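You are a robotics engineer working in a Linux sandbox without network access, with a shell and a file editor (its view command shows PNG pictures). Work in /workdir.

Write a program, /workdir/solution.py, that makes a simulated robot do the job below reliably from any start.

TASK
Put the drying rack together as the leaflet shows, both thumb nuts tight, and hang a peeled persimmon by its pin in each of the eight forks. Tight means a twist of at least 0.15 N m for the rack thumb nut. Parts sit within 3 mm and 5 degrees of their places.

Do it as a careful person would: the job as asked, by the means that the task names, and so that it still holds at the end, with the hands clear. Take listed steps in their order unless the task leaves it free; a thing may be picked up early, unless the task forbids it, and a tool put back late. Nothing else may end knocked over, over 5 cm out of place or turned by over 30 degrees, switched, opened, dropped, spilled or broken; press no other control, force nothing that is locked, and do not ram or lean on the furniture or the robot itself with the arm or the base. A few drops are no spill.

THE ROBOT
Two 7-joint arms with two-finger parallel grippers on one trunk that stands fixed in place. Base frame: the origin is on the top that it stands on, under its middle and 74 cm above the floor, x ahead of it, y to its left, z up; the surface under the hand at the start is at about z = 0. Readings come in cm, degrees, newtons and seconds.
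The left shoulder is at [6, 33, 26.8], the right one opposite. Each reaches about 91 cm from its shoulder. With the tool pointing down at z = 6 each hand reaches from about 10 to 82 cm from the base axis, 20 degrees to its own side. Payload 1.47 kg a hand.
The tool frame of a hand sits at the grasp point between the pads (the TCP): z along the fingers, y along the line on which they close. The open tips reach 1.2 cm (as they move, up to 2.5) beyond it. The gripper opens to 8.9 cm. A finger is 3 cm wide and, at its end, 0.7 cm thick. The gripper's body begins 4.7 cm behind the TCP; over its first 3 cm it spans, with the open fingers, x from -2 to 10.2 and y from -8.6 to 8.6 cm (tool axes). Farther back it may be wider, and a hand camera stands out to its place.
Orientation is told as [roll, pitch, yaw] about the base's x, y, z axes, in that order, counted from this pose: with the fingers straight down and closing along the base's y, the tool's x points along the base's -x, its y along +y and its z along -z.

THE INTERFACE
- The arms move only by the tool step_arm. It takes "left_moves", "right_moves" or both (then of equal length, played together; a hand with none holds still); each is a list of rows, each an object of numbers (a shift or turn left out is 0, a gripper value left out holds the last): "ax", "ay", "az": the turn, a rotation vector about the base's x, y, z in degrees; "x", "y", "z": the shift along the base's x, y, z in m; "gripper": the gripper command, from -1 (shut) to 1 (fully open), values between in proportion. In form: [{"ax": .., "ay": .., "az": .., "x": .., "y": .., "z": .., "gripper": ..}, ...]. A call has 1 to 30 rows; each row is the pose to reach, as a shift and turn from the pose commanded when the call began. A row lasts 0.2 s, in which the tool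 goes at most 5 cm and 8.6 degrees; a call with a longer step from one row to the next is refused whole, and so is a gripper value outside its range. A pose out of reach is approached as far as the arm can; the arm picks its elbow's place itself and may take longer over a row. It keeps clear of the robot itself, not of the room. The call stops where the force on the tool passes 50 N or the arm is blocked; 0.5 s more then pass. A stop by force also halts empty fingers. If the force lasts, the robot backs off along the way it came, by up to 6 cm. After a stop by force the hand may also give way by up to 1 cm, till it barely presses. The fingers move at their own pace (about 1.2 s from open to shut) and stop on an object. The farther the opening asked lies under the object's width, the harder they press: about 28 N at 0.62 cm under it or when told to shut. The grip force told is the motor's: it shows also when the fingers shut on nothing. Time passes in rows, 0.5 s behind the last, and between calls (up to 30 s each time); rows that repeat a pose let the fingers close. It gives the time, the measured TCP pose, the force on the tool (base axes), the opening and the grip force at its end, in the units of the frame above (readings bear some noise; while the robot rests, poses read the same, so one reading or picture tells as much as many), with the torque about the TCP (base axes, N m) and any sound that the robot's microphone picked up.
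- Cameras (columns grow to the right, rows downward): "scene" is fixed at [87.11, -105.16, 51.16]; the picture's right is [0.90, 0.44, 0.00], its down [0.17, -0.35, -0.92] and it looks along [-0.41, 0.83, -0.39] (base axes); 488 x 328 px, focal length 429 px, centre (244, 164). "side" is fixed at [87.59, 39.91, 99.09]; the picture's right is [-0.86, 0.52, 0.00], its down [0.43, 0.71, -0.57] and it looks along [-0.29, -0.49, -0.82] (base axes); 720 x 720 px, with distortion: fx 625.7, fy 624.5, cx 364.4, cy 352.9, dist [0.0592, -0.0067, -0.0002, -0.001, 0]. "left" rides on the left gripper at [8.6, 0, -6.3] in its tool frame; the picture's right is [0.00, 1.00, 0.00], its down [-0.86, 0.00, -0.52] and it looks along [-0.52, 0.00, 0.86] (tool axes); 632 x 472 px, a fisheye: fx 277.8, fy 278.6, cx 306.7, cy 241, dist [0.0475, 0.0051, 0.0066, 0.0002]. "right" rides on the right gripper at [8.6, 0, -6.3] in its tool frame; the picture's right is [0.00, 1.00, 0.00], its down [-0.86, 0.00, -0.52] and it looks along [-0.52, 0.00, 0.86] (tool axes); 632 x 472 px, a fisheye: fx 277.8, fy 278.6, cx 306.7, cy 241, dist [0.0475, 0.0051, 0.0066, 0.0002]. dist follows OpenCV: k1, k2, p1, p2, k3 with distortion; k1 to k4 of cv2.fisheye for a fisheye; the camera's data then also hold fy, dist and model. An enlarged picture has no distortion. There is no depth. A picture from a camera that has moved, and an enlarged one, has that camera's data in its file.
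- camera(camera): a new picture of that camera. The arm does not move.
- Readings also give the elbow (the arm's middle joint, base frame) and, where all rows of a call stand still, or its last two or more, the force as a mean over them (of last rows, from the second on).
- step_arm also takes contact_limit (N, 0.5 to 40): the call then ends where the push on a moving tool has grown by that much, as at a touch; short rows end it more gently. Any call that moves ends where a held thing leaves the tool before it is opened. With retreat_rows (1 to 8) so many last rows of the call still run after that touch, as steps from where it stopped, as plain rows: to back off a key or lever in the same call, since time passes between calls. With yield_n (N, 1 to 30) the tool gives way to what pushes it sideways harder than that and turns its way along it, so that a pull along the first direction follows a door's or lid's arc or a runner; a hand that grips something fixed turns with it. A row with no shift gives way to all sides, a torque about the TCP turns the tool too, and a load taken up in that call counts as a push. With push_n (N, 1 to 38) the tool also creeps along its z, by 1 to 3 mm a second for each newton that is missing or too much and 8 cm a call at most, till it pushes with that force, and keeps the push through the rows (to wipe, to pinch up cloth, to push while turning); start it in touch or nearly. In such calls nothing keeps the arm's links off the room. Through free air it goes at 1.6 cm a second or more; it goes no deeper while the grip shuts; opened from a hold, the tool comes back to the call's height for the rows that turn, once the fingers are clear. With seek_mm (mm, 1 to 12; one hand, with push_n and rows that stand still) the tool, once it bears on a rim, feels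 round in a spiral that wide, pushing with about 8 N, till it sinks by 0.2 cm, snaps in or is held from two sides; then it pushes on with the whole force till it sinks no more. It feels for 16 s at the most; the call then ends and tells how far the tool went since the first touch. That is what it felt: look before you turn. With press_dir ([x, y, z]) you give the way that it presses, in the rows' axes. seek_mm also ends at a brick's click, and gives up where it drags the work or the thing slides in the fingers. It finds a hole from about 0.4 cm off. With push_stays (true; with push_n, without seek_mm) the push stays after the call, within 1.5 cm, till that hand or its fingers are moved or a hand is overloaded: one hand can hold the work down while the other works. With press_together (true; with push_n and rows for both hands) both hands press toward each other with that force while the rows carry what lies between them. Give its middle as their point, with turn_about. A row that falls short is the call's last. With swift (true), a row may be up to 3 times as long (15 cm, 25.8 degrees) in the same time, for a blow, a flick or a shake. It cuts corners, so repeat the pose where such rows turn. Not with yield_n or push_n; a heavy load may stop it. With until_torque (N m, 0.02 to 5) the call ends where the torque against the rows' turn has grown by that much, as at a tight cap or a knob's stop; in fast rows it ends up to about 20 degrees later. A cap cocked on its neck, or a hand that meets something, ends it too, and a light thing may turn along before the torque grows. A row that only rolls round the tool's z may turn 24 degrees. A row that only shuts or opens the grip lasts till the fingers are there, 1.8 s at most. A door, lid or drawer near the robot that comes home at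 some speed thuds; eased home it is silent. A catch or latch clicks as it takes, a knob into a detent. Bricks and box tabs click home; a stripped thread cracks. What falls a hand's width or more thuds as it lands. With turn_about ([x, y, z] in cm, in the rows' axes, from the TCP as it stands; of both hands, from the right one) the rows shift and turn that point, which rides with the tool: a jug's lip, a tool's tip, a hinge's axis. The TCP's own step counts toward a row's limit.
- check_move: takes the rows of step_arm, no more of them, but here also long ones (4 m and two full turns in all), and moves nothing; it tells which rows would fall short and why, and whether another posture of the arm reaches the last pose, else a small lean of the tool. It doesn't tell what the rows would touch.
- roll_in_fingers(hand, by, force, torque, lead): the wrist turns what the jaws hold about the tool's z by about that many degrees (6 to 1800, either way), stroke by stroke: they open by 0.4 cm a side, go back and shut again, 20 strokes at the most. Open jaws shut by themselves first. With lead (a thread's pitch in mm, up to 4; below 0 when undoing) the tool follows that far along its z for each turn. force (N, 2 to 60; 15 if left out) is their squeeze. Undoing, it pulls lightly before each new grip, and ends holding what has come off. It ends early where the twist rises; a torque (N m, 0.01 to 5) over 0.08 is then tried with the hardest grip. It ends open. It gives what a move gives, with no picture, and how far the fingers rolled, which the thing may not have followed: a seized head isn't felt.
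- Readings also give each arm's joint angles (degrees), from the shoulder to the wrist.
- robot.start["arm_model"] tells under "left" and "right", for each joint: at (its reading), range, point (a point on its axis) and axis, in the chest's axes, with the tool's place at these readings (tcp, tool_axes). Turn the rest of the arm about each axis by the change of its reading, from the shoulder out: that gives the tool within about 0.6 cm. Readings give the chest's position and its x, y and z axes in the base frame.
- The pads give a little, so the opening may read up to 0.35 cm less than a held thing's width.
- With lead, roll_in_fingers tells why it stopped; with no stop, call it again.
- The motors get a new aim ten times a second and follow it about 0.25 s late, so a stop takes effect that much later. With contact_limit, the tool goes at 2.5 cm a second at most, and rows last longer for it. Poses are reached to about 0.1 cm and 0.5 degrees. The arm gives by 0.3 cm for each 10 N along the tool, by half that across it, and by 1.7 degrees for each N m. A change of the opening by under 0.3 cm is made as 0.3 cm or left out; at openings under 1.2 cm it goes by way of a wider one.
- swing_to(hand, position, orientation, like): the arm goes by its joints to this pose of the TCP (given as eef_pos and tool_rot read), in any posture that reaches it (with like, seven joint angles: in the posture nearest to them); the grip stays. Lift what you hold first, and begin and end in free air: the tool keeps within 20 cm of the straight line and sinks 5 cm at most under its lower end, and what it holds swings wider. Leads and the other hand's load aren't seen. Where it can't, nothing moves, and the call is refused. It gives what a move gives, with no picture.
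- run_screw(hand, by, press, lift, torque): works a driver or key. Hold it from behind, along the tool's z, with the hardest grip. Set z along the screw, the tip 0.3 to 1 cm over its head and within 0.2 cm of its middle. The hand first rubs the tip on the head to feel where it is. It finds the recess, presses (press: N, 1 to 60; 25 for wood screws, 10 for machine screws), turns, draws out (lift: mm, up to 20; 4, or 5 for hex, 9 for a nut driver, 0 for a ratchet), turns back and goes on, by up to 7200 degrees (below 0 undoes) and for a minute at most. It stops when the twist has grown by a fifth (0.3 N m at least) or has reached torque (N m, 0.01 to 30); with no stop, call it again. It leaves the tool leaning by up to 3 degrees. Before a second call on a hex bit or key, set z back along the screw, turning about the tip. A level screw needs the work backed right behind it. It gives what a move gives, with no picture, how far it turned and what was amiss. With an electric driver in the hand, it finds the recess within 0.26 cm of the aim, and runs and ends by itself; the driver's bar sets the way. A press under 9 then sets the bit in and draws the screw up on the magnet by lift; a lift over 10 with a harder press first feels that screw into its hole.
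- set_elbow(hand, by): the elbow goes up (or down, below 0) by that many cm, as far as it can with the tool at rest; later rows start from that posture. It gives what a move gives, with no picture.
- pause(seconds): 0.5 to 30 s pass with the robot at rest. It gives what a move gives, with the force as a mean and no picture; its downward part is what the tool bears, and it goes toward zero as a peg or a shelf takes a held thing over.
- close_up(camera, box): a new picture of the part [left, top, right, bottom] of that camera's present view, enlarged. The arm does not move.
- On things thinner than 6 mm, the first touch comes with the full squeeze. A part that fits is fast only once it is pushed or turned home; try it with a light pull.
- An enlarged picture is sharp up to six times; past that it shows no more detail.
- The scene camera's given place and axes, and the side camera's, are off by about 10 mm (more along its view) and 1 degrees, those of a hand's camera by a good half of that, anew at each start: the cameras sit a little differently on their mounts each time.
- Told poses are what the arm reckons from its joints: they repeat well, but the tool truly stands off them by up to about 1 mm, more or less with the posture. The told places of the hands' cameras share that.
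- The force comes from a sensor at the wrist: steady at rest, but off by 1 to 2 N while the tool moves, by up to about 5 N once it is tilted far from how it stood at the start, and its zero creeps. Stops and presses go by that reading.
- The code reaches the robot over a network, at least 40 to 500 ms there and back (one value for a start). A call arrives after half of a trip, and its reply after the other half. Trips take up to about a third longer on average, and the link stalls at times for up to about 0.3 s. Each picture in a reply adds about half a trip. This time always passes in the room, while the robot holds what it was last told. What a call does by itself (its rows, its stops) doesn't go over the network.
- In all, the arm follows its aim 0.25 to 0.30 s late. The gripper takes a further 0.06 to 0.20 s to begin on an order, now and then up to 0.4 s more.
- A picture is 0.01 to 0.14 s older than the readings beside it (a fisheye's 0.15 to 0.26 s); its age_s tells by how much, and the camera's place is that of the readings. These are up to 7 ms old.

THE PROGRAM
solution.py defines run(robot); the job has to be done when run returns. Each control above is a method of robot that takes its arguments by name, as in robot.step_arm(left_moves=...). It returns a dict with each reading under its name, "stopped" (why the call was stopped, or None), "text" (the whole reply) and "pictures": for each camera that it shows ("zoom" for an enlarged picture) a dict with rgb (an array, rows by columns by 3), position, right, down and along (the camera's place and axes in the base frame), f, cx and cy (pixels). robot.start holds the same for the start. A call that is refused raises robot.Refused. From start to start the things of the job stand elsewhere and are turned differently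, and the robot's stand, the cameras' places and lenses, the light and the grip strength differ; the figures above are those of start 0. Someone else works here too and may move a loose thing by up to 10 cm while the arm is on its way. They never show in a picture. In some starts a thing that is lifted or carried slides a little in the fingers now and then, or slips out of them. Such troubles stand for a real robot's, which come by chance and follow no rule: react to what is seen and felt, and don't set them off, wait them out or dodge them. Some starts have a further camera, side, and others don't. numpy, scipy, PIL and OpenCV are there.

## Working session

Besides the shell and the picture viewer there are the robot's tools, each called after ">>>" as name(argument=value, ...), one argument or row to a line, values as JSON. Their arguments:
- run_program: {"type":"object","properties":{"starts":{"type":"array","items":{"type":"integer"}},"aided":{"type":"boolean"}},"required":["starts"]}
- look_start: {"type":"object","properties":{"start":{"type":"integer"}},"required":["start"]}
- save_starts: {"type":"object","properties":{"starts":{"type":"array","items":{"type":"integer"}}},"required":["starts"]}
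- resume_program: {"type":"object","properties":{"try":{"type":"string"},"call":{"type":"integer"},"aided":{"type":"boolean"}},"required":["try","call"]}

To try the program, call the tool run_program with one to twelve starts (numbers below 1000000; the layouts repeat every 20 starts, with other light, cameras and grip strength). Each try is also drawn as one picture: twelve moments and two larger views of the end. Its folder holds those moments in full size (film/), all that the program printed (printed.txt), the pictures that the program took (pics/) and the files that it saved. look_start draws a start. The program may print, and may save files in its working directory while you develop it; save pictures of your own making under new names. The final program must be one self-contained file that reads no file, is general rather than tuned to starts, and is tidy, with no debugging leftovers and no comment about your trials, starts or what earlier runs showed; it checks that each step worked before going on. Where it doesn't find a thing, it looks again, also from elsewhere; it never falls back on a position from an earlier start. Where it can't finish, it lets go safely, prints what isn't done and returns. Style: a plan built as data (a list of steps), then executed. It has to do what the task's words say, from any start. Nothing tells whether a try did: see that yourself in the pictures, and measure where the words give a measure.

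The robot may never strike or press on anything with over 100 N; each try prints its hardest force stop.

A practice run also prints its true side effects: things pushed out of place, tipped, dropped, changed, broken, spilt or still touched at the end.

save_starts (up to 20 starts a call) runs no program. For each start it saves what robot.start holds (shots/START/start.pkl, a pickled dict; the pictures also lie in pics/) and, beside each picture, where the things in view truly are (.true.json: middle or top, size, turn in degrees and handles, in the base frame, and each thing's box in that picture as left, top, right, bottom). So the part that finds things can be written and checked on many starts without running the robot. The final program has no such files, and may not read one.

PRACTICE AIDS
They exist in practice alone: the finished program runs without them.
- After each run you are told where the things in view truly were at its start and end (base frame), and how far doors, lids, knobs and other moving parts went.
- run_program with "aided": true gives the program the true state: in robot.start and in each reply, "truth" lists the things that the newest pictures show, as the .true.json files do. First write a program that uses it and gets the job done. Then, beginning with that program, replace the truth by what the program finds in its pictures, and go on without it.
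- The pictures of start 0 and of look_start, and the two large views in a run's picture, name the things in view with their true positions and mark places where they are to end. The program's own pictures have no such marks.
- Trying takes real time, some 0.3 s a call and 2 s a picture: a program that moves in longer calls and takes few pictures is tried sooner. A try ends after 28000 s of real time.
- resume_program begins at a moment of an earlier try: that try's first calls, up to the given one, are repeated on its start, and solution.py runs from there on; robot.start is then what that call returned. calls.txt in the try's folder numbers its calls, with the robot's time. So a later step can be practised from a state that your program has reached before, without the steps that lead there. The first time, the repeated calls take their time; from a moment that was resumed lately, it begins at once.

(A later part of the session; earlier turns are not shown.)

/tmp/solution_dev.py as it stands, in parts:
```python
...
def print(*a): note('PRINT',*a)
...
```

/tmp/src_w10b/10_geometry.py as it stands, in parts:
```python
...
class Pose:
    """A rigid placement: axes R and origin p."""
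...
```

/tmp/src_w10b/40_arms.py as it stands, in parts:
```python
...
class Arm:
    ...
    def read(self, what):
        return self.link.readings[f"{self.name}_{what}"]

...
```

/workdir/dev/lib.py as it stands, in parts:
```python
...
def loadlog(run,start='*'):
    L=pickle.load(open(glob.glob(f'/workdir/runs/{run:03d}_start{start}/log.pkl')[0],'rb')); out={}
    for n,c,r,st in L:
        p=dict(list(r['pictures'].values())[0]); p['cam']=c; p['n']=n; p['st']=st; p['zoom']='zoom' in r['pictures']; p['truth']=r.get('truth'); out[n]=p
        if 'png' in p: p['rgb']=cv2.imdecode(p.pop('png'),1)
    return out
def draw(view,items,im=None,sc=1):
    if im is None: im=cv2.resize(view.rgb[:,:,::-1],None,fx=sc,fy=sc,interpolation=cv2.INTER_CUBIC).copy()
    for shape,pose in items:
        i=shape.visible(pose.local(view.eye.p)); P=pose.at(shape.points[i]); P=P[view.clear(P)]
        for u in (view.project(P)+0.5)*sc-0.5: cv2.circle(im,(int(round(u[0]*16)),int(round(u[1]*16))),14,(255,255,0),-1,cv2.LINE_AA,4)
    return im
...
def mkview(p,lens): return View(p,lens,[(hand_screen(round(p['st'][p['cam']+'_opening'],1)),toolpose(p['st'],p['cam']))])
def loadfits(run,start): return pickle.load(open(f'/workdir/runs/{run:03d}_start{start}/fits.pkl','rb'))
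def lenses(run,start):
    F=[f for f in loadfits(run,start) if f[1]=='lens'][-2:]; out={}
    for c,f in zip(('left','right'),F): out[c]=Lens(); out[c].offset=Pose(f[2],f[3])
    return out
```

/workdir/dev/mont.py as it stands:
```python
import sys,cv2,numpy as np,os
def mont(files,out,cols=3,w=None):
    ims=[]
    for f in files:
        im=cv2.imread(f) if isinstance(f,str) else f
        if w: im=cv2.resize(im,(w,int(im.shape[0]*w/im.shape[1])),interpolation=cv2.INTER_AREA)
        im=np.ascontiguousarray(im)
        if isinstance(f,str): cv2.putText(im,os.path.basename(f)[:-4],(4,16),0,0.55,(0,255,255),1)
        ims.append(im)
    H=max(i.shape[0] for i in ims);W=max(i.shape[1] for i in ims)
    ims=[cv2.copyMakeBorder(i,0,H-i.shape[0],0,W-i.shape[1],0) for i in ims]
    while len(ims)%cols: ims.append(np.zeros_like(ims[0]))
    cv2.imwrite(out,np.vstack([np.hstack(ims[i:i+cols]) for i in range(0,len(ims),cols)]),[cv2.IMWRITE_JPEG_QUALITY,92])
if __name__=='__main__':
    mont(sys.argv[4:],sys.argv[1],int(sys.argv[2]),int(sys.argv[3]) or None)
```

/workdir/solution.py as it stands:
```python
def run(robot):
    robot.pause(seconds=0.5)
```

```bash
cd /workdir; for f in runs/04[3-9]_start*/log.txt runs/050*/log.txt; do awk -v f=$f '/took persimmon/{for(i=1;i<=NF;i++) if($i=="g") g0=$(i+1); held=1} /in hand persimmon/{g1=$NF} / leave /{ if(held){for(i=1;i<=NF;i++) {if($i=="g") g=$(i+1); if($i=="o") o=$(i+1)}; n++; if(g>g0+2.5) print f,$1,"took",g0,"inhand",g1,"leave",g,o; held=0}} END{print "N",n}' $f; done > /tmp/g.txt; grep -v "^N" /tmp/g.txt; awk '/^N/{s+=$2}END{print s}' /tmp/g.txt; printf 'def run(robot):\n    print(robot.start["text"])\n' > solution.py
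```

```text
runs/043_start2000/log.txt 382 took 5.3 inhand 5.4 leave 16.1 1.49
runs/043_start2001/log.txt 380 took 5.6 inhand 5.3 leave 17.7 1.44
runs/043_start2001/log.txt 401 took 5.8 inhand 5.6 leave 18.1 1.48
runs/043_start2002/log.txt 386 took 4.5 inhand 4.9 leave 14.8 1.48
runs/043_start2006/log.txt 417 took 5.1 inhand 5.4 leave 14.9 1.45
runs/043_start2006/log.txt 459 took 5.9 inhand 5.3 leave 14.8 1.45
runs/043_start2008/log.txt 487 took 5.8 inhand 5.9 leave 16.2 1.43
runs/043_start2010/log.txt 467 took 8.5 inhand 7.9 leave 13.9 1.5
runs/043_start2015/log.txt 360 took 6.7 inhand 6.3 leave 16.1 1.44
runs/043_start2015/log.txt 381 took 7.8 inhand 8.1 leave 15.1 1.49
runs/049_start2009/log.txt 403 took 5.8 inhand 5.4 leave 18.1 1.44
runs/049_start2033/log.txt 483 took 5.0 inhand 4.5 leave 15.6 1.44
runs/049_start2033/log.txt 551 took 4.5 inhand 4.7 leave 14.9 1.44
runs/049_start2035/log.txt 409 took 4.7 inhand 5.5 leave 14.1 1.44
runs/049_start2035/log.txt 453 took 5.2 inhand 5.6 leave 16.9 1.48
runs/049_start2037/log.txt 540 took 4.5 inhand 4.7 leave 7.8 1.52
runs/049_start2037/log.txt 614 took 5.2 inhand 4.5 leave 14.6 1.48
runs/050_start2043/log.txt 381 took 3.9 inhand 4.1 leave 16.3 1.44
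runs/050_start2044/log.txt 644 took 4.3 inhand 4.4 leave 14.8 1.48
runs/050_start2048/log.txt 511 took 4.5 inhand 4.5 leave 23.1 1.43
runs/050_start2048/log.txt 661 took 4.7 inhand 4.8 leave 18.0 1.43
runs/050_start2051/log.txt 369 took 5.8 inhand 5.0 leave 13.9 1.43
runs/050_start2051/log.txt 411 took 5.3 inhand 5.6 leave 14.8 1.43
223
```

>>> resume_program(
  try="050_start2048",
  call=510,
  aided=true,
)

```text
start 2048: the program ran to its end; ended at 988 s after 0 calls; force stops 0; side effects: gam fruit2 is still touched; picture: runs/052_start2048/film.png
truly, at the start (base frame, cm): drying rack base middle [53.7, -7.8, 2.4], turned -9.0 degrees; rack post middle [41.2, -41.6, 7.1], turned 83.0 degrees; rack post middle [42.3, -32.6, 7.1], turned 83.0 degrees; fork rail middle [55.3, 26.9, 2.3], turned 179.0 degrees; peeled persimmon middle [61.6, -47.8, 3.8], turned 83.0 degrees; peeled persimmon middle [62.6, -39.6, 3.8], turned 120.0 degrees; peeled persimmon middle [63.5, -31.5, 3.8], turned 157.0 degrees; peeled persimmon middle [49.7, -46.8, 3.8], turned -66.0 degrees; peeled persimmon middle [53.6, -38.5, 3.8], turned -129.0 degrees; peeled persimmon middle [54.6, -30.4, 3.8], turned -92.0 degrees; peeled persimmon middle [63.0, 15.0, 3.8], turned -48.0 degrees; peeled persimmon middle [54.5, 15.0, 3.8], turned -11.0 degrees; rack thumb nut middle [40.2, 16.1, 1.5], turned 10.0 degrees; rack thumb nut middle [35.9, 6.0, 1.3], turned -16.0 degrees; drying rack leaflet middle [24.0, -8.0, 13.3], turned 90.0 degrees; fork rail tray middle [52.5, 22.0, 0.8], turned 90.0 degrees
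truly, at the end (base frame, cm): drying rack base middle [53.8, -7.8, 2.4], turned -9.0 degrees; rack post middle [61.6, -9.0, 8.6], turned 80.0 degrees; rack post middle [45.9, -6.6, 8.6], turned 79.0 degrees; fork rail middle [53.8, -7.9, 13.3], turned 171.0 degrees; peeled persimmon middle [61.6, -47.8, 3.8], turned 83.0 degrees; peeled persimmon middle [62.6, -39.6, 3.8], turned 120.0 degrees; peeled persimmon middle [66.3, -5.2, 11.1], turned 61.0 degrees; peeled persimmon middle [49.7, -46.8, 3.8], turned -66.0 degrees; peeled persimmon middle [53.6, -38.5, 3.8], turned -129.0 degrees; peeled persimmon middle [54.6, -30.4, 3.8], turned -92.0 degrees; peeled persimmon middle [63.0, 15.0, 3.8], turned -48.0 degrees; peeled persimmon middle [54.5, 15.0, 3.8], turned -11.0 degrees; rack thumb nut middle [61.6, -9.0, 15.0], turned 27.0 degrees; rack thumb nut middle [45.9, -6.5, 15.0], turned -65.0 degrees; patchwork cloth middle [32.0, 48.3, 2.4], its own corners [[31.7, 49.5, 0.6], [35.0, 59.9, 0.6], [29.1, 44.7, 3.1], [35.2, 43.0, 1.4]], 15% lying open; fork rail tray middle [52.5, 22.0, 0.8], turned 90.0 degrees
time_s: 988.0
left_eef_pos: [42.98, 46.02, 34.98]
left_tool_rot: [-0.1, -0.1, -160.5]
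left_contact_force: [0.1, 0.3, 0.9]
left_ft_torque: [-0.06, 0.01, 0.0]
left_opening: 8.85
left_gripper_force: 0.1
left_joint angles: [-0.1, -17.4, -16.1, 113.9, -4.8, 82.9, 4.7]
left_elbow: [2.08, 34.41, 56.31]
right_eef_pos: [66.31, -5.25, 16.27]
right_tool_rot: [-0.2, 0.2, 81.4]
right_contact_force: [0.0, 0.5, -0.3]
right_ft_torque: [-0.08, 0.04, -0.01]
right_opening: 1.51
right_gripper_force: 4.7
right_joint angles: [15.3, 44.0, 15.8, 65.5, -11.7, 71.9, 129.1]
right_elbow: [28.8, -25.28, 44.4]
right joints allow a turn about the tool's z of: [50.0, -320.0]
chest position: [-0.0, 0.0, 26.8]
chest axes: [[1.0, 0.0, 0.0], [0.0, 1.0, 0.0], [0.0, 0.0, 1.0]]
```

```bash
cd /workdir; cat > solution.py <<'E'
import numpy as np
def run(robot):
    G=2*1.5/8.9-1
    def say(tag,r): print(tag,r['right_eef_pos'][2],'F',r['right_contact_force'][2],'o',r['right_opening'],'g',r['right_gripper_force'],'stop' if r['stopped'] else '')
    z0=robot.start['right_eef_pos'][2]
    for mode in ('plain','nostop','explicit','plain'):
        for i in range(10):
            ex={'gripper':G} if mode=='explicit' else {}
            if mode=='nostop': r=robot.step_arm(right_moves=[{'z':-0.001*k} for k in (1,2,3,4,5,6,6.3,6.3)])
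            else: r=robot.step_arm(right_moves=[{'z':-0.00095*k,**ex} for k in (*range(1,11),10)],contact_limit=1.5)
            say(mode,r)
            r=robot.pause(seconds=0.7); g=r['right_gripper_force']
            if g>8: say('   after pause',r)
            r=robot.step_arm(right_moves=[{'z':0.01*(z0-r['right_eef_pos'][2])}]*3)
            if r['right_gripper_force']>8 or g>8:
                say('   after lift',r); r=robot.step_arm(right_moves=[{'gripper':G}]); say('   regrip',r)
E
```

```text
(no output)
```

>>> resume_program(
  try="050_start2048",
  call=510,
  aided=true,
)

```text
start 2048: the program ran to its end; ended at 1191 s after 120 calls; force stops 0; side effects: gam fruit2 broken; picture: runs/053_start2048/film.png
truly, at the start (base frame, cm): drying rack base middle [53.7, -7.8, 2.4], turned -9.0 degrees; rack post middle [41.2, -41.6, 7.1], turned 83.0 degrees; rack post middle [42.3, -32.6, 7.1], turned 83.0 degrees; fork rail middle [55.3, 26.9, 2.3], turned 179.0 degrees; peeled persimmon middle [61.6, -47.8, 3.8], turned 83.0 degrees; peeled persimmon middle [62.6, -39.6, 3.8], turned 120.0 degrees; peeled persimmon middle [63.5, -31.5, 3.8], turned 157.0 degrees; peeled persimmon middle [49.7, -46.8, 3.8], turned -66.0 degrees; peeled persimmon middle [53.6, -38.5, 3.8], turned -129.0 degrees; peeled persimmon middle [54.6, -30.4, 3.8], turned -92.0 degrees; peeled persimmon middle [63.0, 15.0, 3.8], turned -48.0 degrees; peeled persimmon middle [54.5, 15.0, 3.8], turned -11.0 degrees; rack thumb nut middle [40.2, 16.1, 1.5], turned 10.0 degrees; rack thumb nut middle [35.9, 6.0, 1.3], turned -16.0 degrees; drying rack leaflet middle [24.0, -8.0, 13.3], turned 90.0 degrees; fork rail tray middle [52.5, 22.0, 0.8], turned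 90.0 degrees
truly, at the end (base frame, cm): drying rack base middle [53.8, -7.8, 2.4], turned -9.0 degrees; rack post middle [61.7, -8.9, 8.6], turned 80.0 degrees; rack post middle [45.9, -6.5, 8.6], turned 80.0 degrees; fork rail middle [53.8, -7.7, 13.3], turned 171.0 degrees; peeled persimmon middle [61.6, -47.8, 3.8], turned 83.0 degrees; peeled persimmon middle [62.6, -39.6, 3.8], turned 120.0 degrees; peeled persimmon middle [66.2, -5.3, 10.0], turned 64.0 degrees; peeled persimmon middle [49.7, -46.8, 3.8], turned -66.0 degrees; peeled persimmon middle [53.6, -38.5, 3.8], turned -129.0 degrees; peeled persimmon middle [54.6, -30.4, 3.8], turned -92.0 degrees; peeled persimmon middle [63.0, 15.0, 3.8], turned -48.0 degrees; peeled persimmon middle [54.5, 15.0, 3.8], turned -11.0 degrees; rack thumb nut middle [61.7, -8.8, 15.1], turned 27.0 degrees; rack thumb nut middle [45.9, -6.4, 15.1], turned -64.0 degrees; patchwork cloth middle [32.0, 48.3, 2.4], its own corners [[31.7, 49.5, 0.6], [35.0, 59.9, 0.6], [29.1, 44.7, 3.1], [35.2, 43.0, 1.4]], 15% lying open; fork rail tray middle [52.5, 22.0, 0.8], turned 90.0 degrees
plain 15.68 F 1.0 o 1.43 g 14.6 stop
plain 15.67 F 1.3 o 1.43 g 3.2 stop
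plain 15.72 F 0.9 o 1.29 g 0.0 stop
plain 15.71 F 0.4 o 1.29 g 0.1 stop
plain 15.71 F 1.3 o 1.29 g 0.4 stop
plain 15.7 F 0.9 o 1.29 g 0.1 stop
plain 15.7 F 1.2 o 1.29 g 0.0 stop
plain 15.7 F 0.7 o 1.29 g 0.1 stop
plain 15.73 F 0.8 o 1.29 g 0.1 stop
plain 15.7 F 0.9 o 1.29 g 0.1 stop
nostop 15.72 F 1.4 o 1.29 g 0.0 
nostop 15.71 F 2.2 o 1.29 g 0.1 
nostop 15.68 F 3.4 o 1.29 g 0.3 
nostop 15.69 F 3.1 o 1.29 g 0.1 
nostop 15.67 F 3.2 o 1.29 g 0.2 
nostop 15.65 F 3.8 o 1.29 g 0.1 
nostop 15.68 F 4.3 o 1.29 g 0.6 
nostop 15.67 F 3.3 o 1.29 g 0.1 
nostop 15.67 F 4.0 o 1.29 g 0.5 
nostop 15.67 F 5.0 o 1.29 g 0.4 
explicit 15.68 F 0.6 o 1.57 g 0.2 stop
explicit 15.65 F 1.1 o 1.57 g 0.2 stop
explicit 15.67 F 0.7 o 1.57 g 0.1 stop
explicit 15.65 F 0.6 o 1.57 g 0.6 stop
explicit 15.64 F 0.8 o 1.57 g 0.3 stop
explicit 15.66 F 0.9 o 1.57 g 0.3 stop
explicit 15.65 F 0.1 o 1.57 g 0.0 stop
explicit 15.65 F 1.2 o 1.57 g 0.1 stop
explicit 15.64 F 0.5 o 1.57 g 0.0 stop
explicit 15.64 F 0.8 o 1.57 g 0.0 stop
plain 15.64 F 0.9 o 1.57 g 0.1 stop
plain 15.66 F 1.2 o 1.57 g 0.2 stop
plain 15.65 F 0.6 o 1.57 g 0.1 stop
plain 15.64 F 0.9 o 1.57 g 0.2 stop
plain 15.65 F 0.8 o 1.57 g 0.1 stop
plain 15.62 F 1.2 o 1.57 g 0.0 stop
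plain 15.64 F 0.9 o 1.57 g 0.5 stop
plain 15.62 F 1.0 o 1.57 g 0.0 stop
plain 15.65 F 0.9 o 1.57 g 0.0 stop
plain 15.63 F 0.9 o 1.57 g 0.1 stop
```

```bash
cd /workdir; grep -n -B14 -A22 "doesn't slide" runs/050_start2047/log.txt | cut -c1-220 | head -70; grep -n -A26 "def put_aside" src/70_job.py; grep -c "doesn't slide" runs/04[3-9]*/log.txt runs/050*/log.txt | grep -v ":0"; grep -n "FORK_\|HEAD_" src/25_parts.py
```

```text
193-566    [step_arm] stopped in row 8 (right hand): the force on the tool (touch)
194-566 leave r [54.37, -0.67, 15.81] [0.4, 0.1, 96.7] F [-0.2, 0.0, -0.7] T [0.05, 0.01, 0.01] o 1.47 g 3.9 q [38, 25, -6, 95, 3, 60, 115]
195-566    held at [-0.08  0.    0.49]
196-572 MOVED peeled persimmon [54.3 -0.7 10.1] yaw -158.0 tilt 0 5.8
197-572 locate fruit [54.37 -0.63  6.86] y-88.5 t0.1 sup 0.74 moved [-0.    0.02  0.  ]
198-572 CONFIRMED fork 7 [-0.08  0.01  0.05] t0.1 time 1219.5
199-576 locate fruit [61.26 15.05  0.57] y0.1 t0.3 sup 0.72 moved [-0.08 -0.03 -0.03]
200-576 inspected l persimmon [61.3 15.1  2.8] t0 sup [0.72] true [61.2, 15.0, 3.8] t0
201-579 settled persimmon [61.26 15.08  0.51] y3.3 t0.0 sup [0.7, 0.73]
202-583 took persimmon open 3.6 l [61.18, 15.03, 10.58] [-0.1, -0.3, 153.0] F [-0.7, -0.1, -0.2] T [0.01, -0.13, 0.0] o 1.52 g 4.3 q [9, 29, 11, 99, -7, 53, -5]
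203-585 in hand persimmon change [-0.1  -0.03  0.01 -0.07 -0.07  0.04] o 1.52 g 3.9
204-586 locate rail [51.05 -5.53 12.52] y6.9 t0.2 sup 0.60 moved [ 0.15  0.07 -0.01]
205-588    [step_arm] stopped in row 2 (left hand): the force on the tool (touch)
206-589    [step_arm] stopped in row 3 (left hand): the force on the tool (touch)
207:590 TROUBLE the pin doesn't slide into the fork
208:590 PRINT the persimmon at fork 8: the pin doesn't slide into the fork
209-591    [check_move] every row is in reach
210-593 locate base [50.44 -6.17  0.01] y8.4 t0.0 sup 0.33 moved [-0.54 -0.58  0.  ]
211-593 locate base [51.24 -6.51 -0.  ] y93.8 t0.0 sup 0.13 moved [-1.16  1.09 -0.  ]
212-595 in hand persimmon change [-0.02  0.01  0.09 -0.12  0.04  0.05] o 1.52 g 4.0
213-596 locate rail [50.55 -5.95 12.53] y7.3 t0.6 sup 0.36 moved [0.11 0.23 0.01]
214-598    [step_arm] stopped in row 6 (left hand): the force on the tool (touch)
215-599    [step_arm] stopped in row 3 (left hand): the force on the tool (touch)
216:600 TROUBLE the pin doesn't slide into the fork
217:600 PRINT the persimmon at fork 8: the pin doesn't slide into the fork
218-601    [check_move] every row is in reach
219-603    [check_move] every row is in reach
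220-605 in hand persimmon change [-0.08 -0.02 -0.    0.2  -6.7   0.05] o 1.52 g 4.0
221-607    [step_arm] stopped in row 8 (left hand): the force on the tool (touch)
222-609 ASIDE [49.  15.5  2.7] t0
223-611 MOVED peeled persimmon [49.1 15.5  3.8] yaw 110.0 tilt 0 2.3
224-623 locate base [51.18 -5.78 -0.04] y5.3 t0.1 sup 0.47 moved [ 0.74  0.39 -0.04]
225-623 locate base [51.2  -5.77 -0.05] y5.4 t0.0 sup 0.47 moved [-0.4   0.23 -0.05]
226-623 loose pers [49.1 15.5  2.6] t0 0.69/0.67
227-628 locate fruit [49.07 15.51  0.54] y-0.3 t0.2 sup 0.71 moved [-0.08  0.01  0.12]
228-628 inspected l persimmon [49.1 15.5  2.7] t0 sup [0.71] true [49.1, 15.5, 3.8] t0
229-631 settled persimmon [49.08 15.54  0.51] y18.3 t0.0 sup [0.71, 0.75]
230-635 took persimmon open 3.6 l [48.97, 15.49, 10.95] [-0.1, -0.3, 168.0] F [0.0, -0.2, -0.2] T [0.02, 0.0, 0.02] o 1.52 g 5.3 q [13, 9, 9, 127, -2, 44, 12]
231-637 in hand persimmon change [-0.1  -0.01  0.07 -0.25 -1.1   0.03] o 1.52 g 5.2
232-638 locate rail [51.12 -5.67 12.48] y6.5 t0.3 sup 0.60 moved [-0.08  0.09  0.02]
233-641    [step_arm] stopped in row 7 (left hand): the force on the tool (touch)
234-641 leave l [62.42, 0.19, 15.74] [-0.4, 0.4, 94.8] F [-0.7, -0.2, 1.0] T [0.06, -0.09, 0.02] o 1.52 g 4.5 q [19, 41, 18, 72, -12, 68, -49]
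235-641    held at [-0.24  0.36  0.55]
236-646 MOVED peeled persimmon [62.5  0.1 10. ] yaw 37.0 tilt 0 5.5
237-646 locate fruit [62.49  0.14  6.82] y-48.1 t0.3 sup 0.69 moved [-0.04 -0.06 -0.  ]
238-646 CONFIRMED fork 8 [-0.21  0.28  0.08] t0.2 time 1368.1
239-649 locate fruit [ 39.74 -11.49   6.77] y-2.1 t0.2 sup 0.72 moved [ 0.06 -0.07  0.01]
231:    def put_aside(self):
232-        """Sets the part in hand on a free spot, standing if it can be, or else back where it lay."""
233-        hold = self.hold
234-        pose = self.landing(hold.arm, hold.kind, hold.pose, hold.arm.aim, foresight=40) or hold.origin
235-        self.travel(hold.arm, hold.tool(pose.shifted(2.5 * UP)))
236-        self.look_in_hand()
237-        if hold.grip.handle.swings and hold.now.tilt < pose.tilt:
238-            pose = Pose([*pose.p[:2], self.scene.floor(pose.p) - (hold.kind.shape.cloud @ hold.now.R[2]).min()], hold.now.R)
239-        hold.arm.go(hold.tool(pose.shifted(1.0 * UP)), stride=1.0)
240-        hold.arm.feel(-2.0 * UP, 2.5, 0.15)
241-        self.let_go()
242-        self.scene.tried_spots.append(pose.p)
243-        self.scene.loose.append(Thing(hold.kind, pose, [level(*pose.p[:2], self.scene.floor(pose.p))]))
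244-
245-    def direct_grasp(self, thing, place):
246-        """A grasp from above after which the arm can seat the thing in the place, or None."""
247-        if thing.kind is place.kind and thing.pose.tilt < (20.0 if thing.kind is FRUITS else 60.0):
248-            for arm in sorted(self.arms, key=lambda arm: effort(self.scene, arm, thing, place)):
249-                for grasp in grasps(self.scene, arm, thing, thing.kind.top_grips):
250-                    if seats(self.scene, arm, place, grasp.grip.tool(Pose()).inverse()):
251-                        return grasp
252-
253-    def odd_grasp(self, thing, margin):
254-        """A grasp from any side after which the thing can be set down elsewhere, as upright as may be; or None."""
255-        grips = list(odd_grips(thing, self.scene.floor(thing.middle)))
256-        options = [list(itertools.islice(grasps(self.scene, arm, thing, grips, margin), 16)) for arm in self.arms]
257-        second_best = None
runs/050_start2047/log.txt:4
7:FORK_PITCH, FORK_TOP, FORK_SEAT = 8.0, 0.5, 4.55
8:FORK_PLACES = tuple(FORK_PITCH * k for k in (-1.5, -0.5, 0.5, 1.5))
11:HEAD_WIDTH, HEAD_THICK = 1.6, 0.3
36:        for place in FORK_PLACES:
37:            shape.prism(oblong(-0.94, 0.94, 1.2, 4.09) * side + [place, 0], 0.03, FORK_TOP, top=0, bottom=0, sides=0)
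38:            shape.line(np.array([[-0.35, 4.09], [0.35, 4.09]]) * side + [place, 0], FORK_TOP, closed=False)
41:                shape.prism(prong[::hand] * side + [place, 0], 0.03, FORK_TOP, sides=0, creases=False)
57:    shape.prism(ring(0.2, 10), FRUIT_SHOULDER, FRUIT_HEIGHT - HEAD_THICK, top=0, bottom=0)
58:    shape.prism(ring(0.785, 24), FRUIT_HEIGHT - HEAD_THICK + 0.03, FRUIT_HEIGHT - 0.02, 2.0, 2.0, 2.0, creases=False)
```

```bash
cd /workdir; cut -c1-200 runs/050_start2047/log.txt | grep -n "locate rail\|locate base\|calib\|MOVED drying\|MOVED fork\|held at\|TROUBLE\|CONFIRMED fork\|CONFIRMED the posts" | head -80; cat > /tmp/a.py <<'E'
exec(open('/workdir/dev/lib.py').read())
L=loadlog(50,'2047')
for n in L:
    if 560<n<640 or n<20:
        print(n,[(t['name'][:9],t['centre'],t['yaw']) for t in L[n]['truth'] or [] if t['name'] in('drying rack base','fork rail')])
F=loadfits(50,'2047'); lens=lenses(50,'2047')
ims=[]
for k,n in enumerate((586,596,638)):
    f=[f for f in F if f[0]==n and f[1]=='rail'][0]; v=mkview(L[n],lens[L[n]['cam']]); cv2.imwrite(f'/tmp/c{k}.png',draw(v,[(RAIL,Pose(f[2],f[3]))]))
E
python3 /tmp/a.py; python3 dev/mont.py /tmp/m.png 3 640 /tmp/c[012].png
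```

```text
1:33 calib [50.98 -5.41  0.  ] y5.8 t0.1 [0.65 0.69 0.74 0.66 0.69] [-0.04 -0.01  1.84  0.6   0.19  0.19]
2:45 calib [51.   -5.44  0.  ] y5.2 t0.0 [0.67 0.68 0.72 0.66 0.75] [ 0.19  0.29  0.79  0.04 -0.89  0.57]
10:59 locate base [51.05 -5.51 -0.  ] y5.2 t0.0 sup 0.58 moved [ 0.05 -0.07 -0.  ]
12:61 TROUBLE the post isn't in the fingers
25:97 locate base [51.02 -5.54 -0.  ] y5.8 t0.0 sup 0.61 moved [-0.03 -0.03  0.  ]
32:102    held at [ 0.03  0.01 -0.04]
36:112 locate rail [54.4  28.26  1.52] y1.2 t0.2 sup 0.67 moved [0.   0.04 0.03]
42:121 TROUBLE the left hand was stopped: stopped in row 5 (left hand): the held thing left the tool; the commanded pose is now the measured one
48:145 locate rail [54.33 28.22  1.51] y0.8 t0.2 sup 0.67 moved [-0.01  0.03  0.01]
53:156 locate base [50.98 -5.6   0.01] y6.4 t0.0 sup 0.67 moved [-0.04 -0.06  0.01]
60:163    held at [ 0.1  -0.06  0.04]
61:168 MOVED fork rail [51.1 -5.7 13.3] yaw 6.0 tilt 0 4.3
62:168 locate rail [51.12 -5.66 12.51] y6.5 t0.1 sup 0.66 moved [ 0.14 -0.06  0.  ]
63:168 CONFIRMED the posts [ 0.13 -0.07  0.  ] t0.1 time 394.6
72:189 locate rail [51.12 -5.78 12.5 ] y5.9 t0.1 sup 0.68 moved [ 0.01 -0.13 -0.01]
78:193    held at [ 0.12 -0.06  0.59]
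93:296 locate rail [51.03 -5.65 12.5 ] y5.6 t0.3 sup 0.62 moved [-0.09  0.14 -0.01]
99:300    held at [ 0.04 -0.09  0.6 ]
112:401 locate rail [51.18 -5.71 12.51] y6.1 t0.2 sup 0.69 moved [ 0.14 -0.06  0.02]
115:404    held at [ 0.23 -0.11  0.58]
118:410 CONFIRMED fork 1 [ 0.17 -0.11  0.02] t0.3 time 876.8
124:424 locate rail [51.18 -5.67 12.54] y6.3 t0.2 sup 0.70 moved [0.   0.04 0.03]
127:427    held at [ 0.2  -0.16  0.46]
130:433 CONFIRMED fork 2 [ 0.18 -0.13  0.02] t0.6 time 923.8
136:447 locate rail [51.13 -5.64 12.56] y6.3 t0.4 sup 0.69 moved [-0.05  0.03  0.02]
139:450    held at [ 0.18 -0.11  0.55]
142:456 CONFIRMED fork 3 [ 0.2  -0.06  0.  ] t0.7 time 971.7
148:470 locate rail [51.14 -5.57 12.57] y6.2 t0.7 sup 0.66 moved [0.01 0.07 0.01]
151:473    held at [ 0.13 -0.09  0.48]
154:479 CONFIRMED fork 4 [ 0.15 -0.02 -0.02] t0.9 time 1018.8
159:486 TROUBLE the persimmon has moved
168:516 locate rail [50.93 -5.79 12.54] y6.4 t0.7 sup 0.69 moved [-0.21 -0.22 -0.02]
171:519    held at [-0.09 -0.24  0.49]
174:525 CONFIRMED fork 5 [-0.07 -0.11  0.09] t0.5 time 1120.9
180:540 locate rail [50.92 -5.71 12.54] y6.3 t0.5 sup 0.68 moved [-0.01  0.09 -0.01]
183:543    held at [-0.09 -0.09  0.58]
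186:549 CONFIRMED fork 6 [-0.11 -0.09  0.06] t0.3 time 1173.7
192:563 locate rail [50.9  -5.6  12.53] y6.3 t0.3 sup 0.68 moved [-0.02  0.1  -0.01]
195:566    held at [-0.08  0.    0.49]
198:572 CONFIRMED fork 7 [-0.08  0.01  0.05] t0.1 time 1219.5
204:586 locate rail [51.05 -5.53 12.52] y6.9 t0.2 sup 0.60 moved [ 0.15  0.07 -0.01]
207:590 TROUBLE the pin doesn't slide into the fork
210:593 locate base [50.44 -6.17  0.01] y8.4 t0.0 sup 0.33 moved [-0.54 -0.58  0.  ]
211:593 locate base [51.24 -6.51 -0.  ] y93.8 t0.0 sup 0.13 moved [-1.16  1.09 -0.  ]
213:596 locate rail [50.55 -5.95 12.53] y7.3 t0.6 sup 0.36 moved [0.11 0.23 0.01]
216:600 TROUBLE the pin doesn't slide into the fork
224:623 locate base [51.18 -5.78 -0.04] y5.3 t0.1 sup 0.47 moved [ 0.74  0.39 -0.04]
225:623 locate base [51.2  -5.77 -0.05] y5.4 t0.0 sup 0.47 moved [-0.4   0.23 -0.05]
232:638 locate rail [51.12 -5.67 12.48] y6.5 t0.3 sup 0.60 moved [-0.08  0.09  0.02]
235:641    held at [-0.24  0.36  0.55]
238:646 CONFIRMED fork 8 [-0.21  0.28  0.08] t0.2 time 1368.1
240:649 CONFIRMED fork 1 [ 0.05 -0.07  0.02] t0.2 time 1375.2
242:652 CONFIRMED fork 2 [0.01 0.   0.03] t0.3 time 1379.3
244:655 CONFIRMED fork 3 [0.08 0.14 0.02] t0.1 time 1383.3
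246:661 CONFIRMED fork 4 [ 0.06  0.16 -0.02] t0.2 time 1399.1
248:665 CONFIRMED fork 5 [-0.21 -0.14  0.09] t0.2 time 1408.2
250:668 CONFIRMED fork 6 [-0.27 -0.02  0.06] t0.1 time 1412.3
252:671 CONFIRMED fork 7 [-0.26  0.17  0.04] t0.2 time 1417.9
254:674 CONFIRMED fork 8 [-0.21  0.28  0.08] t0.1 time 1423.8
12 [('drying ra', [51.0, -5.5, 2.4], -174.0), ('fork rail', [54.4, 28.2, 2.3], 1.0)]
14 [('drying ra', [51.0, -5.5, 2.4], -174.0), ('fork rail', [54.4, 28.2, 2.3], 1.0)]
16 [('drying ra', [51.0, -5.5, 2.4], -174.0), ('fork rail', [54.4, 28.2, 2.3], 1.0)]
19 [('drying ra', [51.0, -5.5, 2.4], -174.0), ('fork rail', [54.4, 28.2, 2.3], 1.0)]
562 [('drying ra', [51.0, -5.6, 2.4], -174.0), ('fork rail', [51.0, -5.7, 13.3], 7.0)]
563 [('drying ra', [51.0, -5.6, 2.4], -174.0), ('fork rail', [51.0, -5.7, 13.3], 7.0)]
572 [('drying ra', [51.0, -5.6, 2.4], -174.0), ('fork rail', [51.0, -5.6, 13.3], 7.0)]
576 [('drying ra', [51.0, -5.6, 2.4], -174.0), ('fork rail', [51.0, -5.6, 13.3], 7.0)]
579 [('drying ra', [51.0, -5.6, 2.4], -174.0), ('fork rail', [51.0, -5.6, 13.3], 7.0)]
585 [('drying ra', [51.0, -5.6, 2.4], -174.0), ('fork rail', [51.0, -5.6, 13.3], 7.0)]
586 [('drying ra', [51.0, -5.6, 2.4], -174.0), ('fork rail', [51.0, -5.6, 13.3], 7.0)]
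593 [('drying ra', [51.1, -5.7, 2.4], -174.0), ('fork rail', [51.1, -5.8, 13.3], 6.0)]
595 [('drying ra', [51.1, -5.7, 2.4], -174.0), ('fork rail', [51.1, -5.8, 13.3], 6.0)]
596 [('drying ra', [51.1, -5.7, 2.4], -174.0), ('fork rail', [51.1, -5.8, 13.3], 6.0)]
605 [('drying ra', [51.1, -5.7, 2.4], -174.0), ('fork rail', [51.1, -5.7, 13.3], 6.0)]
611 [('drying ra', [51.1, -5.7, 2.4], -174.0), ('fork rail', [51.1, -5.7, 13.3], 6.0)]
613 [('drying ra', [51.1, -5.7, 2.4], -174.0), ('fork rail', [51.1, -5.7, 13.3], 6.0)]
615 [('drying ra', [51.1, -5.7, 2.4], -174.0), ('fork rail', [51.1, -5.7, 13.3], 6.0)]
619 [('drying ra', [51.1, -5.7, 2.4], -174.0), ('fork rail', [51.1, -5.7, 13.3], 6.0)]
621 [('drying ra', [51.1, -5.7, 2.4], -174.0), ('fork rail', [51.1, -5.7, 13.3], 6.0)]
623 [('drying ra', [51.1, -5.7, 2.4], -174.0), ('fork rail', [51.1, -5.7, 13.3], 6.0)]
628 [('drying ra', [51.1, -5.7, 2.4], -174.0), ('fork rail', [51.1, -5.7, 13.3], 6.0)]
631 [('drying ra', [51.1, -5.7, 2.4], -174.0), ('fork rail', [51.1, -5.7, 13.3], 6.0)]
637 [('drying ra', [51.1, -5.7, 2.4], -174.0), ('fork rail', [51.1, -5.7, 13.3], 6.0)]
638 [('drying ra', [51.1, -5.7, 2.4], -174.0), ('fork rail', [51.1, -5.7, 13.3], 6.0)]
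```

View /tmp/m.png

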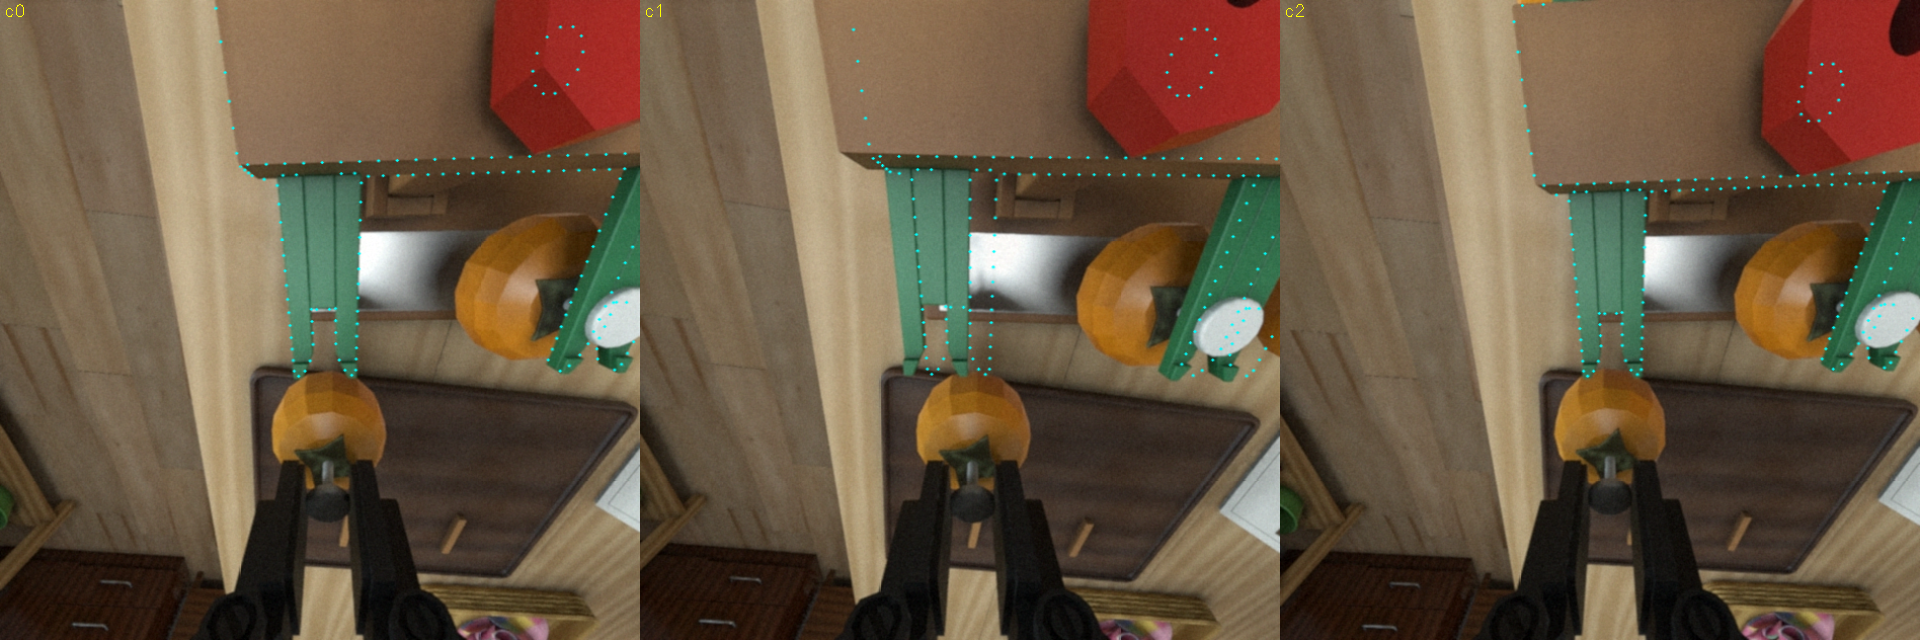

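```bash
cd /workdir; cat > solution.py <<'E'
import numpy as np,cv2
def run(robot):
    def say(tag,r): print(tag,r['left_eef_pos'],r['left_tool_rot'],'F',r['left_contact_force'],r['left_ft_torque'],'o',r['left_opening'],'g',r['left_gripper_force'],r['left_joint angles'],r['left_elbow'])
    def pic(n):
        cv2.imwrite(f'h{n}.png',np.asarray(robot.close_up(camera='left',box=[236,180,376,320])['pictures']['zoom']['rgb'])[:,:,::-1])
    say('start',robot.start); pic(0)
    p=robot.start['pictures'] 
    s=robot.camera(camera='scene')['pictures']['scene']; d=np.array([62,1,13])-s['position']; u=np.array([s['cx'],s['cy']])+s['f']*np.array([d@s['right'],d@s['down']])/(d@s['along'])
    cv2.imwrite('s0.png',np.asarray(robot.close_up(camera='scene',box=[int(x) for x in (*(u-45),*(u+45))])['pictures']['zoom']['rgb'])[:,:,::-1])
    cv2.imwrite('s1.png',np.asarray(s['rgb'])[:,:,::-1])
    d=np.array([0.12,-0.993])*0.0025
    for i in range(11):
        r=robot.step_arm(left_moves=[{'x':d[0],'y':d[1]}]*3); say(i,r)
        if i in(3,6): pic(i)
E
```

```text
(no output)
```

>>> resume_program(
  try="050_start2047",
  call=587,
  aided=true,
)

```text
start 2047: the program ran to its end; ended at 1268 s after 16 calls; force stops 0; side effects: gam rail is still touched; gam fruit6 is still touched; picture: runs/054_start2047/film.png
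truly, at the start (base frame, cm): drying rack base middle [51.0, -5.5, 2.4], turned -174.0 degrees; rack post middle [42.0, -43.2, 7.1], turned 93.0 degrees; rack post middle [41.5, -34.2, 7.1], turned 93.0 degrees; fork rail middle [54.4, 28.2, 2.3], turned 1.0 degrees; peeled persimmon middle [63.2, -45.8, 3.8], turned 93.0 degrees; peeled persimmon middle [62.7, -37.6, 3.8], turned 130.0 degrees; peeled persimmon middle [62.3, -29.4, 3.8], turned 167.0 degrees; peeled persimmon middle [54.2, -46.3, 3.8], turned -156.0 degrees; peeled persimmon middle [53.8, -38.1, 3.8], turned -119.0 degrees; peeled persimmon middle [53.3, -29.9, 3.8], turned -82.0 degrees; peeled persimmon middle [61.2, 15.0, 3.8], turned 85.0 degrees; peeled persimmon middle [52.8, 10.3, 3.8], turned -19.0 degrees; rack thumb nut middle [47.5, 16.7, 1.5], turned 20.0 degrees; rack thumb nut middle [40.1, 9.2, 1.5], turned -154.0 degrees; fork rail tray middle [51.8, 20.5, 0.8], turned 89.0 degrees; drying rack leaflet middle [23.5, -1.6, 13.3], turned 93.0 degrees
truly, at the end (base frame, cm): drying rack base middle [51.4, -7.0, 2.4], turned -179.0 degrees; rack post middle [59.4, -6.9, 8.6], turned 89.0 degrees; rack post middle [43.4, -7.3, 8.6], turned 89.0 degrees; fork rail middle [51.4, -7.2, 13.3], turned 2.0 degrees; peeled persimmon middle [47.1, -2.8, 10.2], turned 26.0 degrees; peeled persimmon middle [55.6, -11.6, 9.9], turned -145.0 degrees; peeled persimmon middle [63.6, -11.3, 9.9], turned -103.0 degrees; peeled persimmon middle [39.6, -12.0, 9.9], turned -44.0 degrees; peeled persimmon middle [39.2, -3.0, 10.2], turned 171.0 degrees; peeled persimmon middle [47.6, -11.8, 9.9], turned 17.0 degrees; peeled persimmon middle [62.4, 0.5, 10.8], turned 28.0 degrees; peeled persimmon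 middle [55.1, -2.5, 10.2], turned -163.0 degrees; rack thumb nut middle [59.4, -7.1, 15.1], turned -99.0 degrees; rack thumb nut middle [43.4, -7.4, 15.0], turned 172.0 degrees; fork rail tray middle [51.8, 20.5, 0.8], turned 89.0 degrees; persimmon tray middle [52.8, -38.1, 1.3], turned 93.0 degrees
start [61.96, 3.21, 15.55] [-0.4, -0.6, 95.7] F [-0.2, 2.0, 0.2] [0.02, -0.01, 0.05] o 1.52 g 4.0 [13.5, 37.6, 20.9, 78.3, -14.6, 66.7, -48.1] [26.68, 26.11, 46.99]
0 [62.02, 3.08, 15.59] [-0.4, -0.7, 95.8] F [-0.4, 3.7, 1.0] [0.11, 0.01, 0.06] o 1.52 g 4.0 [13.7, 37.9, 20.9, 77.9, -14.7, 66.9, -47.9] [26.79, 26.0, 46.9]
1 [62.09, 2.92, 15.61] [-0.4, -0.8, 95.8] F [0.0, 4.0, 1.2] [0.08, -0.02, 0.06] o 1.52 g 4.3 [14.0, 38.2, 20.8, 77.3, -14.7, 67.2, -47.7] [26.89, 25.9, 46.79]
2 [62.16, 2.62, 15.7] [-0.5, -0.7, 95.7] F [-0.4, 4.3, 1.6] [0.05, -0.05, 0.02] o 1.52 g 3.9 [14.3, 38.6, 20.8, 76.5, -14.8, 67.5, -47.6] [27.0, 25.69, 46.59]
3 [62.17, 2.31, 15.67] [-0.5, -0.7, 95.8] F [-0.1, 3.9, 1.1] [0.06, -0.07, 0.06] o 1.52 g 4.0 [14.6, 39.0, 20.8, 76.0, -14.9, 67.6, -47.4] [26.99, 25.59, 46.49]
4 [62.16, 2.1, 15.69] [-0.5, -0.7, 95.8] F [0.3, 3.1, 0.8] [0.11, -0.07, 0.07] o 1.52 g 3.9 [14.9, 39.2, 20.8, 75.6, -14.9, 67.8, -47.2] [27.1, 25.51, 46.4]
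5 [62.24, 1.85, 15.64] [-0.5, -0.7, 95.8] F [-0.4, 4.0, 1.1] [0.09, -0.13, 0.07] o 1.52 g 4.8 [15.2, 39.7, 20.7, 74.8, -15.0, 68.1, -47.0] [27.2, 25.29, 46.2]
6 [62.27, 1.61, 15.67] [-0.5, -0.7, 95.8] F [-0.1, 4.1, 0.6] [0.03, -0.07, 0.06] o 1.52 g 4.6 [15.5, 40.0, 20.7, 74.3, -15.1, 68.4, -46.9] [27.3, 25.2, 46.11]
7 [62.29, 1.39, 15.67] [-0.5, -0.7, 95.9] F [0.0, 4.0, 0.5] [0.09, -0.07, 0.08] o 1.52 g 4.5 [15.8, 40.3, 20.7, 73.7, -15.1, 68.6, -46.7] [27.4, 24.99, 46.0]
8 [62.33, 1.08, 15.69] [-0.5, -0.7, 95.9] F [0.3, 3.4, 0.3] [0.09, -0.11, 0.08] o 1.52 g 4.4 [16.1, 40.7, 20.7, 73.1, -15.2, 68.9, -46.5] [27.4, 24.9, 45.79]
9 [62.36, 0.87, 15.68] [-0.5, -0.7, 95.9] F [-0.2, 4.0, 1.2] [0.09, -0.11, 0.08] o 1.52 g 4.2 [16.4, 41.0, 20.6, 72.6, -15.3, 69.0, -46.3] [27.49, 24.8, 45.71]
10 [62.39, 0.58, 15.67] [-0.5, -0.7, 95.8] F [0.3, 3.8, 0.9] [0.04, -0.11, 0.07] o 1.52 g 3.9 [16.7, 41.5, 20.6, 71.8, -15.3, 69.4, -46.2] [27.59, 24.6, 45.5]
```

```bash
cd /workdir; sed -n 108,203p runs/050_start2047/log.txt | cut -c1-210 | grep -v "locate\|CONFIRMED\|MOVED\|in hand\|settled\|inspected\|held at"; for f in runs/04[3-9]_start*/log.txt runs/050*/log.txt; do awk -v f=$f '/took persimmon open 3.6/{z=$9; gsub(/[\],]/,"",z); if(z+0>10.2 && z+0<11.4) print z}' $f; done | sort -n | awk '{printf "%s ",$1}'
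```

```text
397 took persimmon open 3.6 r [54.21, -46.32, 10.9] [-0.1, 0.1, 156.4] F [0.3, 0.1, -1.5] T [0.01, 0.04, 0.0] o 1.47 g 4.4 q [-7, 15, -9, 120, 3, 46, 6]
404    [step_arm] stopped in row 6 (right hand): the force on the tool (touch)
404 leave r [39.72, -11.49, 15.79] [-0.1, 0.6, -83.6] F [-0.1, -0.1, -0.5] T [-0.02, -0.01, 0.01] o 1.47 g 3.9 q [21, -8, 11, 138, 3, 50, -66]
421 took persimmon open 3.6 r [53.45, -29.96, 10.94] [-0.3, 0.0, 175.5] F [0.2, -0.1, -1.5] T [0.03, 0.02, 0.01] o 1.47 g 5.0 q [-4, 10, 8, 125, -2, 44, 9]
427    [step_arm] stopped in row 7 (right hand): the force on the tool (touch)
427 leave r [47.68, -10.67, 15.75] [-0.5, 0.3, -83.2] F [0.2, 0.0, -0.9] T [0.0, 0.0, 0.01] o 1.47 g 5.2 q [7, 6, 21, 122, -2, 52, -67]
444 took persimmon open 3.6 r [62.86, -37.61, 10.88] [-0.2, -0.1, -172.8] F [-0.3, -0.3, -1.9] T [0.07, -0.06, 0.01] o 1.52 g 4.7 q [-13, 27, 9, 102, -5, 52, -9]
450    [step_arm] stopped in row 7 (right hand): the force on the tool (touch)
450 leave r [55.62, -9.67, 15.74] [-0.1, 0.3, -83.8] F [0.0, -0.4, -0.9] T [0.03, 0.0, 0.01] o 1.52 g 4.5 q [-1, 21, 29, 105, -12, 57, -63]
467 took persimmon open 3.6 r [62.38, -29.45, 10.91] [-0.2, 0.1, -178.5] F [-0.3, -0.1, -1.7] T [0.04, -0.05, 0.0] o 1.47 g 4.2 q [-5, 26, 10, 103, -5, 51, 6]
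473    [step_arm] stopped in row 7 (right hand): the force on the tool (touch)
473 leave r [63.52, -8.83, 15.72] [-0.1, 0.5, -83.5] F [0.2, -0.2, -0.5] T [0.04, -0.01, 0.02] o 1.47 g 4.1 q [3, 36, 27, 82, -17, 66, -64]
486 TROUBLE the persimmon has moved
486 PRINT the persimmon at fork 5: the persimmon has moved
487    [check_move] every row is in reach
501 loose pers [53.  10.3  2.9] t0 0.71/0.71 | pers [ 63.1 -45.7   2.7] t0 0.75/0.58 | pers [ 56.9 -32.2   2.7] t1 0.72/0.59 | pers [61.3 15.1  2.8] t0 0.69/0.60
512 took persimmon open 3.6 r [57.02, -32.36, 10.97] [0.0, -0.1, 170.0] F [-0.4, 0.1, -1.9] T [0.02, -0.07, 0.0] o 1.47 g 6.9 q [4, 16, -4, 117, 2, 47, 10]
519    [step_arm] stopped in row 8 (right hand): the force on the tool (touch)
519 leave r [38.48, -2.65, 15.85] [-0.1, -0.2, 96.4] F [-0.3, 0.3, -0.8] T [0.01, -0.04, 0.0] o 1.47 g 6.6 q [7, 0, 36, 129, 0, 51, 127]
536 took persimmon open 3.6 r [63.18, -45.82, 10.89] [0.0, 0.1, 157.3] F [-0.2, -0.1, -1.6] T [0.06, -0.04, 0.0] o 1.52 g 4.3 q [-12, 29, -1, 98, 1, 53, 10]
543    [step_arm] stopped in row 7 (right hand): the force on the tool (touch)
543 leave r [46.4, -1.66, 15.83] [-0.1, 0.2, 96.3] F [-0.2, 0.1, -0.6] T [0.04, -0.03, 0.02] o 1.52 g 4.4 q [24, 12, 15, 114, -4, 54, 124]
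559 took persimmon open 3.6 r [52.77, 10.24, 10.97] [0.1, 0.2, -123.6] F [0.1, 0.2, -2.0] T [0.0, 0.0, -0.01] o 1.47 g 4.1 q [29, 41, 20, 81, -14, 61, -6]
566    [step_arm] stopped in row 8 (right hand): the force on the tool (touch)
566 leave r [54.37, -0.67, 15.81] [0.4, 0.1, 96.7] F [-0.2, 0.0, -0.7] T [0.05, 0.01, 0.01] o 1.47 g 3.9 q [38, 25, -6, 95, 3, 60, 115]
583 took persimmon open 3.6 l [61.18, 15.03, 10.58] [-0.1, -0.3, 153.0] F [-0.7, -0.1, -0.2] T [0.01, -0.13, 0.0] o 1.52 g 4.3 q [9, 29, 11, 99, -7, 53, -5]
10.37 10.38 10.4 10.41 10.41 10.42 10.46 10.58 10.82 10.82 10.84 10.84 10.85 10.86 10.86 10.86 10.86 10.86 10.86 10.87 10.87 10.87 10.87 10.87 10.87 10.87 10.87 10.88 10.88 10.88 10.88 10.88 10.88 10.88 10.88 10.88 10.88 10.88 10.88 10.88 10.88 10.89 10.89 10.89 10.89 10.89 10.89 10.89 10.89 10.89 10.89 10.89 10.89 10.89 10.89 10.89 10.89 10.89 10.89 10.89 10.89 10.89 10.9 10.9 10.9 10.9 10.9 10.9 10.9 10.9 10.9 10.9 10.9 10.9 10.9 10.9 10.9 10.9 10.9 10.9 10.9 10.9 10.9 10.9 10.9 10.91 10.91 10.91 10.91 10.91 10.91 10.91 10.91 10.91 10.91 10.91 10.91 10.91 10.91 10.91 10.91 10.91 10.91 10.91 10.91 10.91 10.92 10.92 10.92 10.92 10.92 10.92 10.92 10.92 10.92 10.92 10.92 10.92 10.92 10.92 10.92 10.92 10.92 10.92 10.92 10.92 10.93 10.93 10.93 10.93 10.93 10.93 10.93 10.93 10.93 10.93 10.93 10.93 10.93 10.93 10.93 10.93 10.93 10.93 10.93 10.93 10.93 10.93 10.93 10.93 10.93 10.93 10.94 10.94 10.94 10.94 10.94 10.94 10.94 10.94 10.94 10.94 10.94 10.94 10.94 10.94 10.94 10.94 10.94 10.94 10.94 10.94 10.94 10.94 10.94 10.94 10.94 10.94 10.94 10.94 10.95 10.95 10.95 10.95 10.95 10.95 10.95 10.95 10.95 10.95 10.95 10.95 10.95 10.95 10.95 10.95 10.95 10.95 10.95 10.95 10.96 10.96 10.96 10.96 10.96 10.96 10.96 10.96 10.96 10.96 10.96 10.96 10.96 10.96 10.96 10.96 10.96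 10.97 10.97 10.97 10.97 10.97 10.97 10.97 10.97 10.97 10.98 10.98 10.99 10.99 10.99 11.0 11.01 11.01 
```

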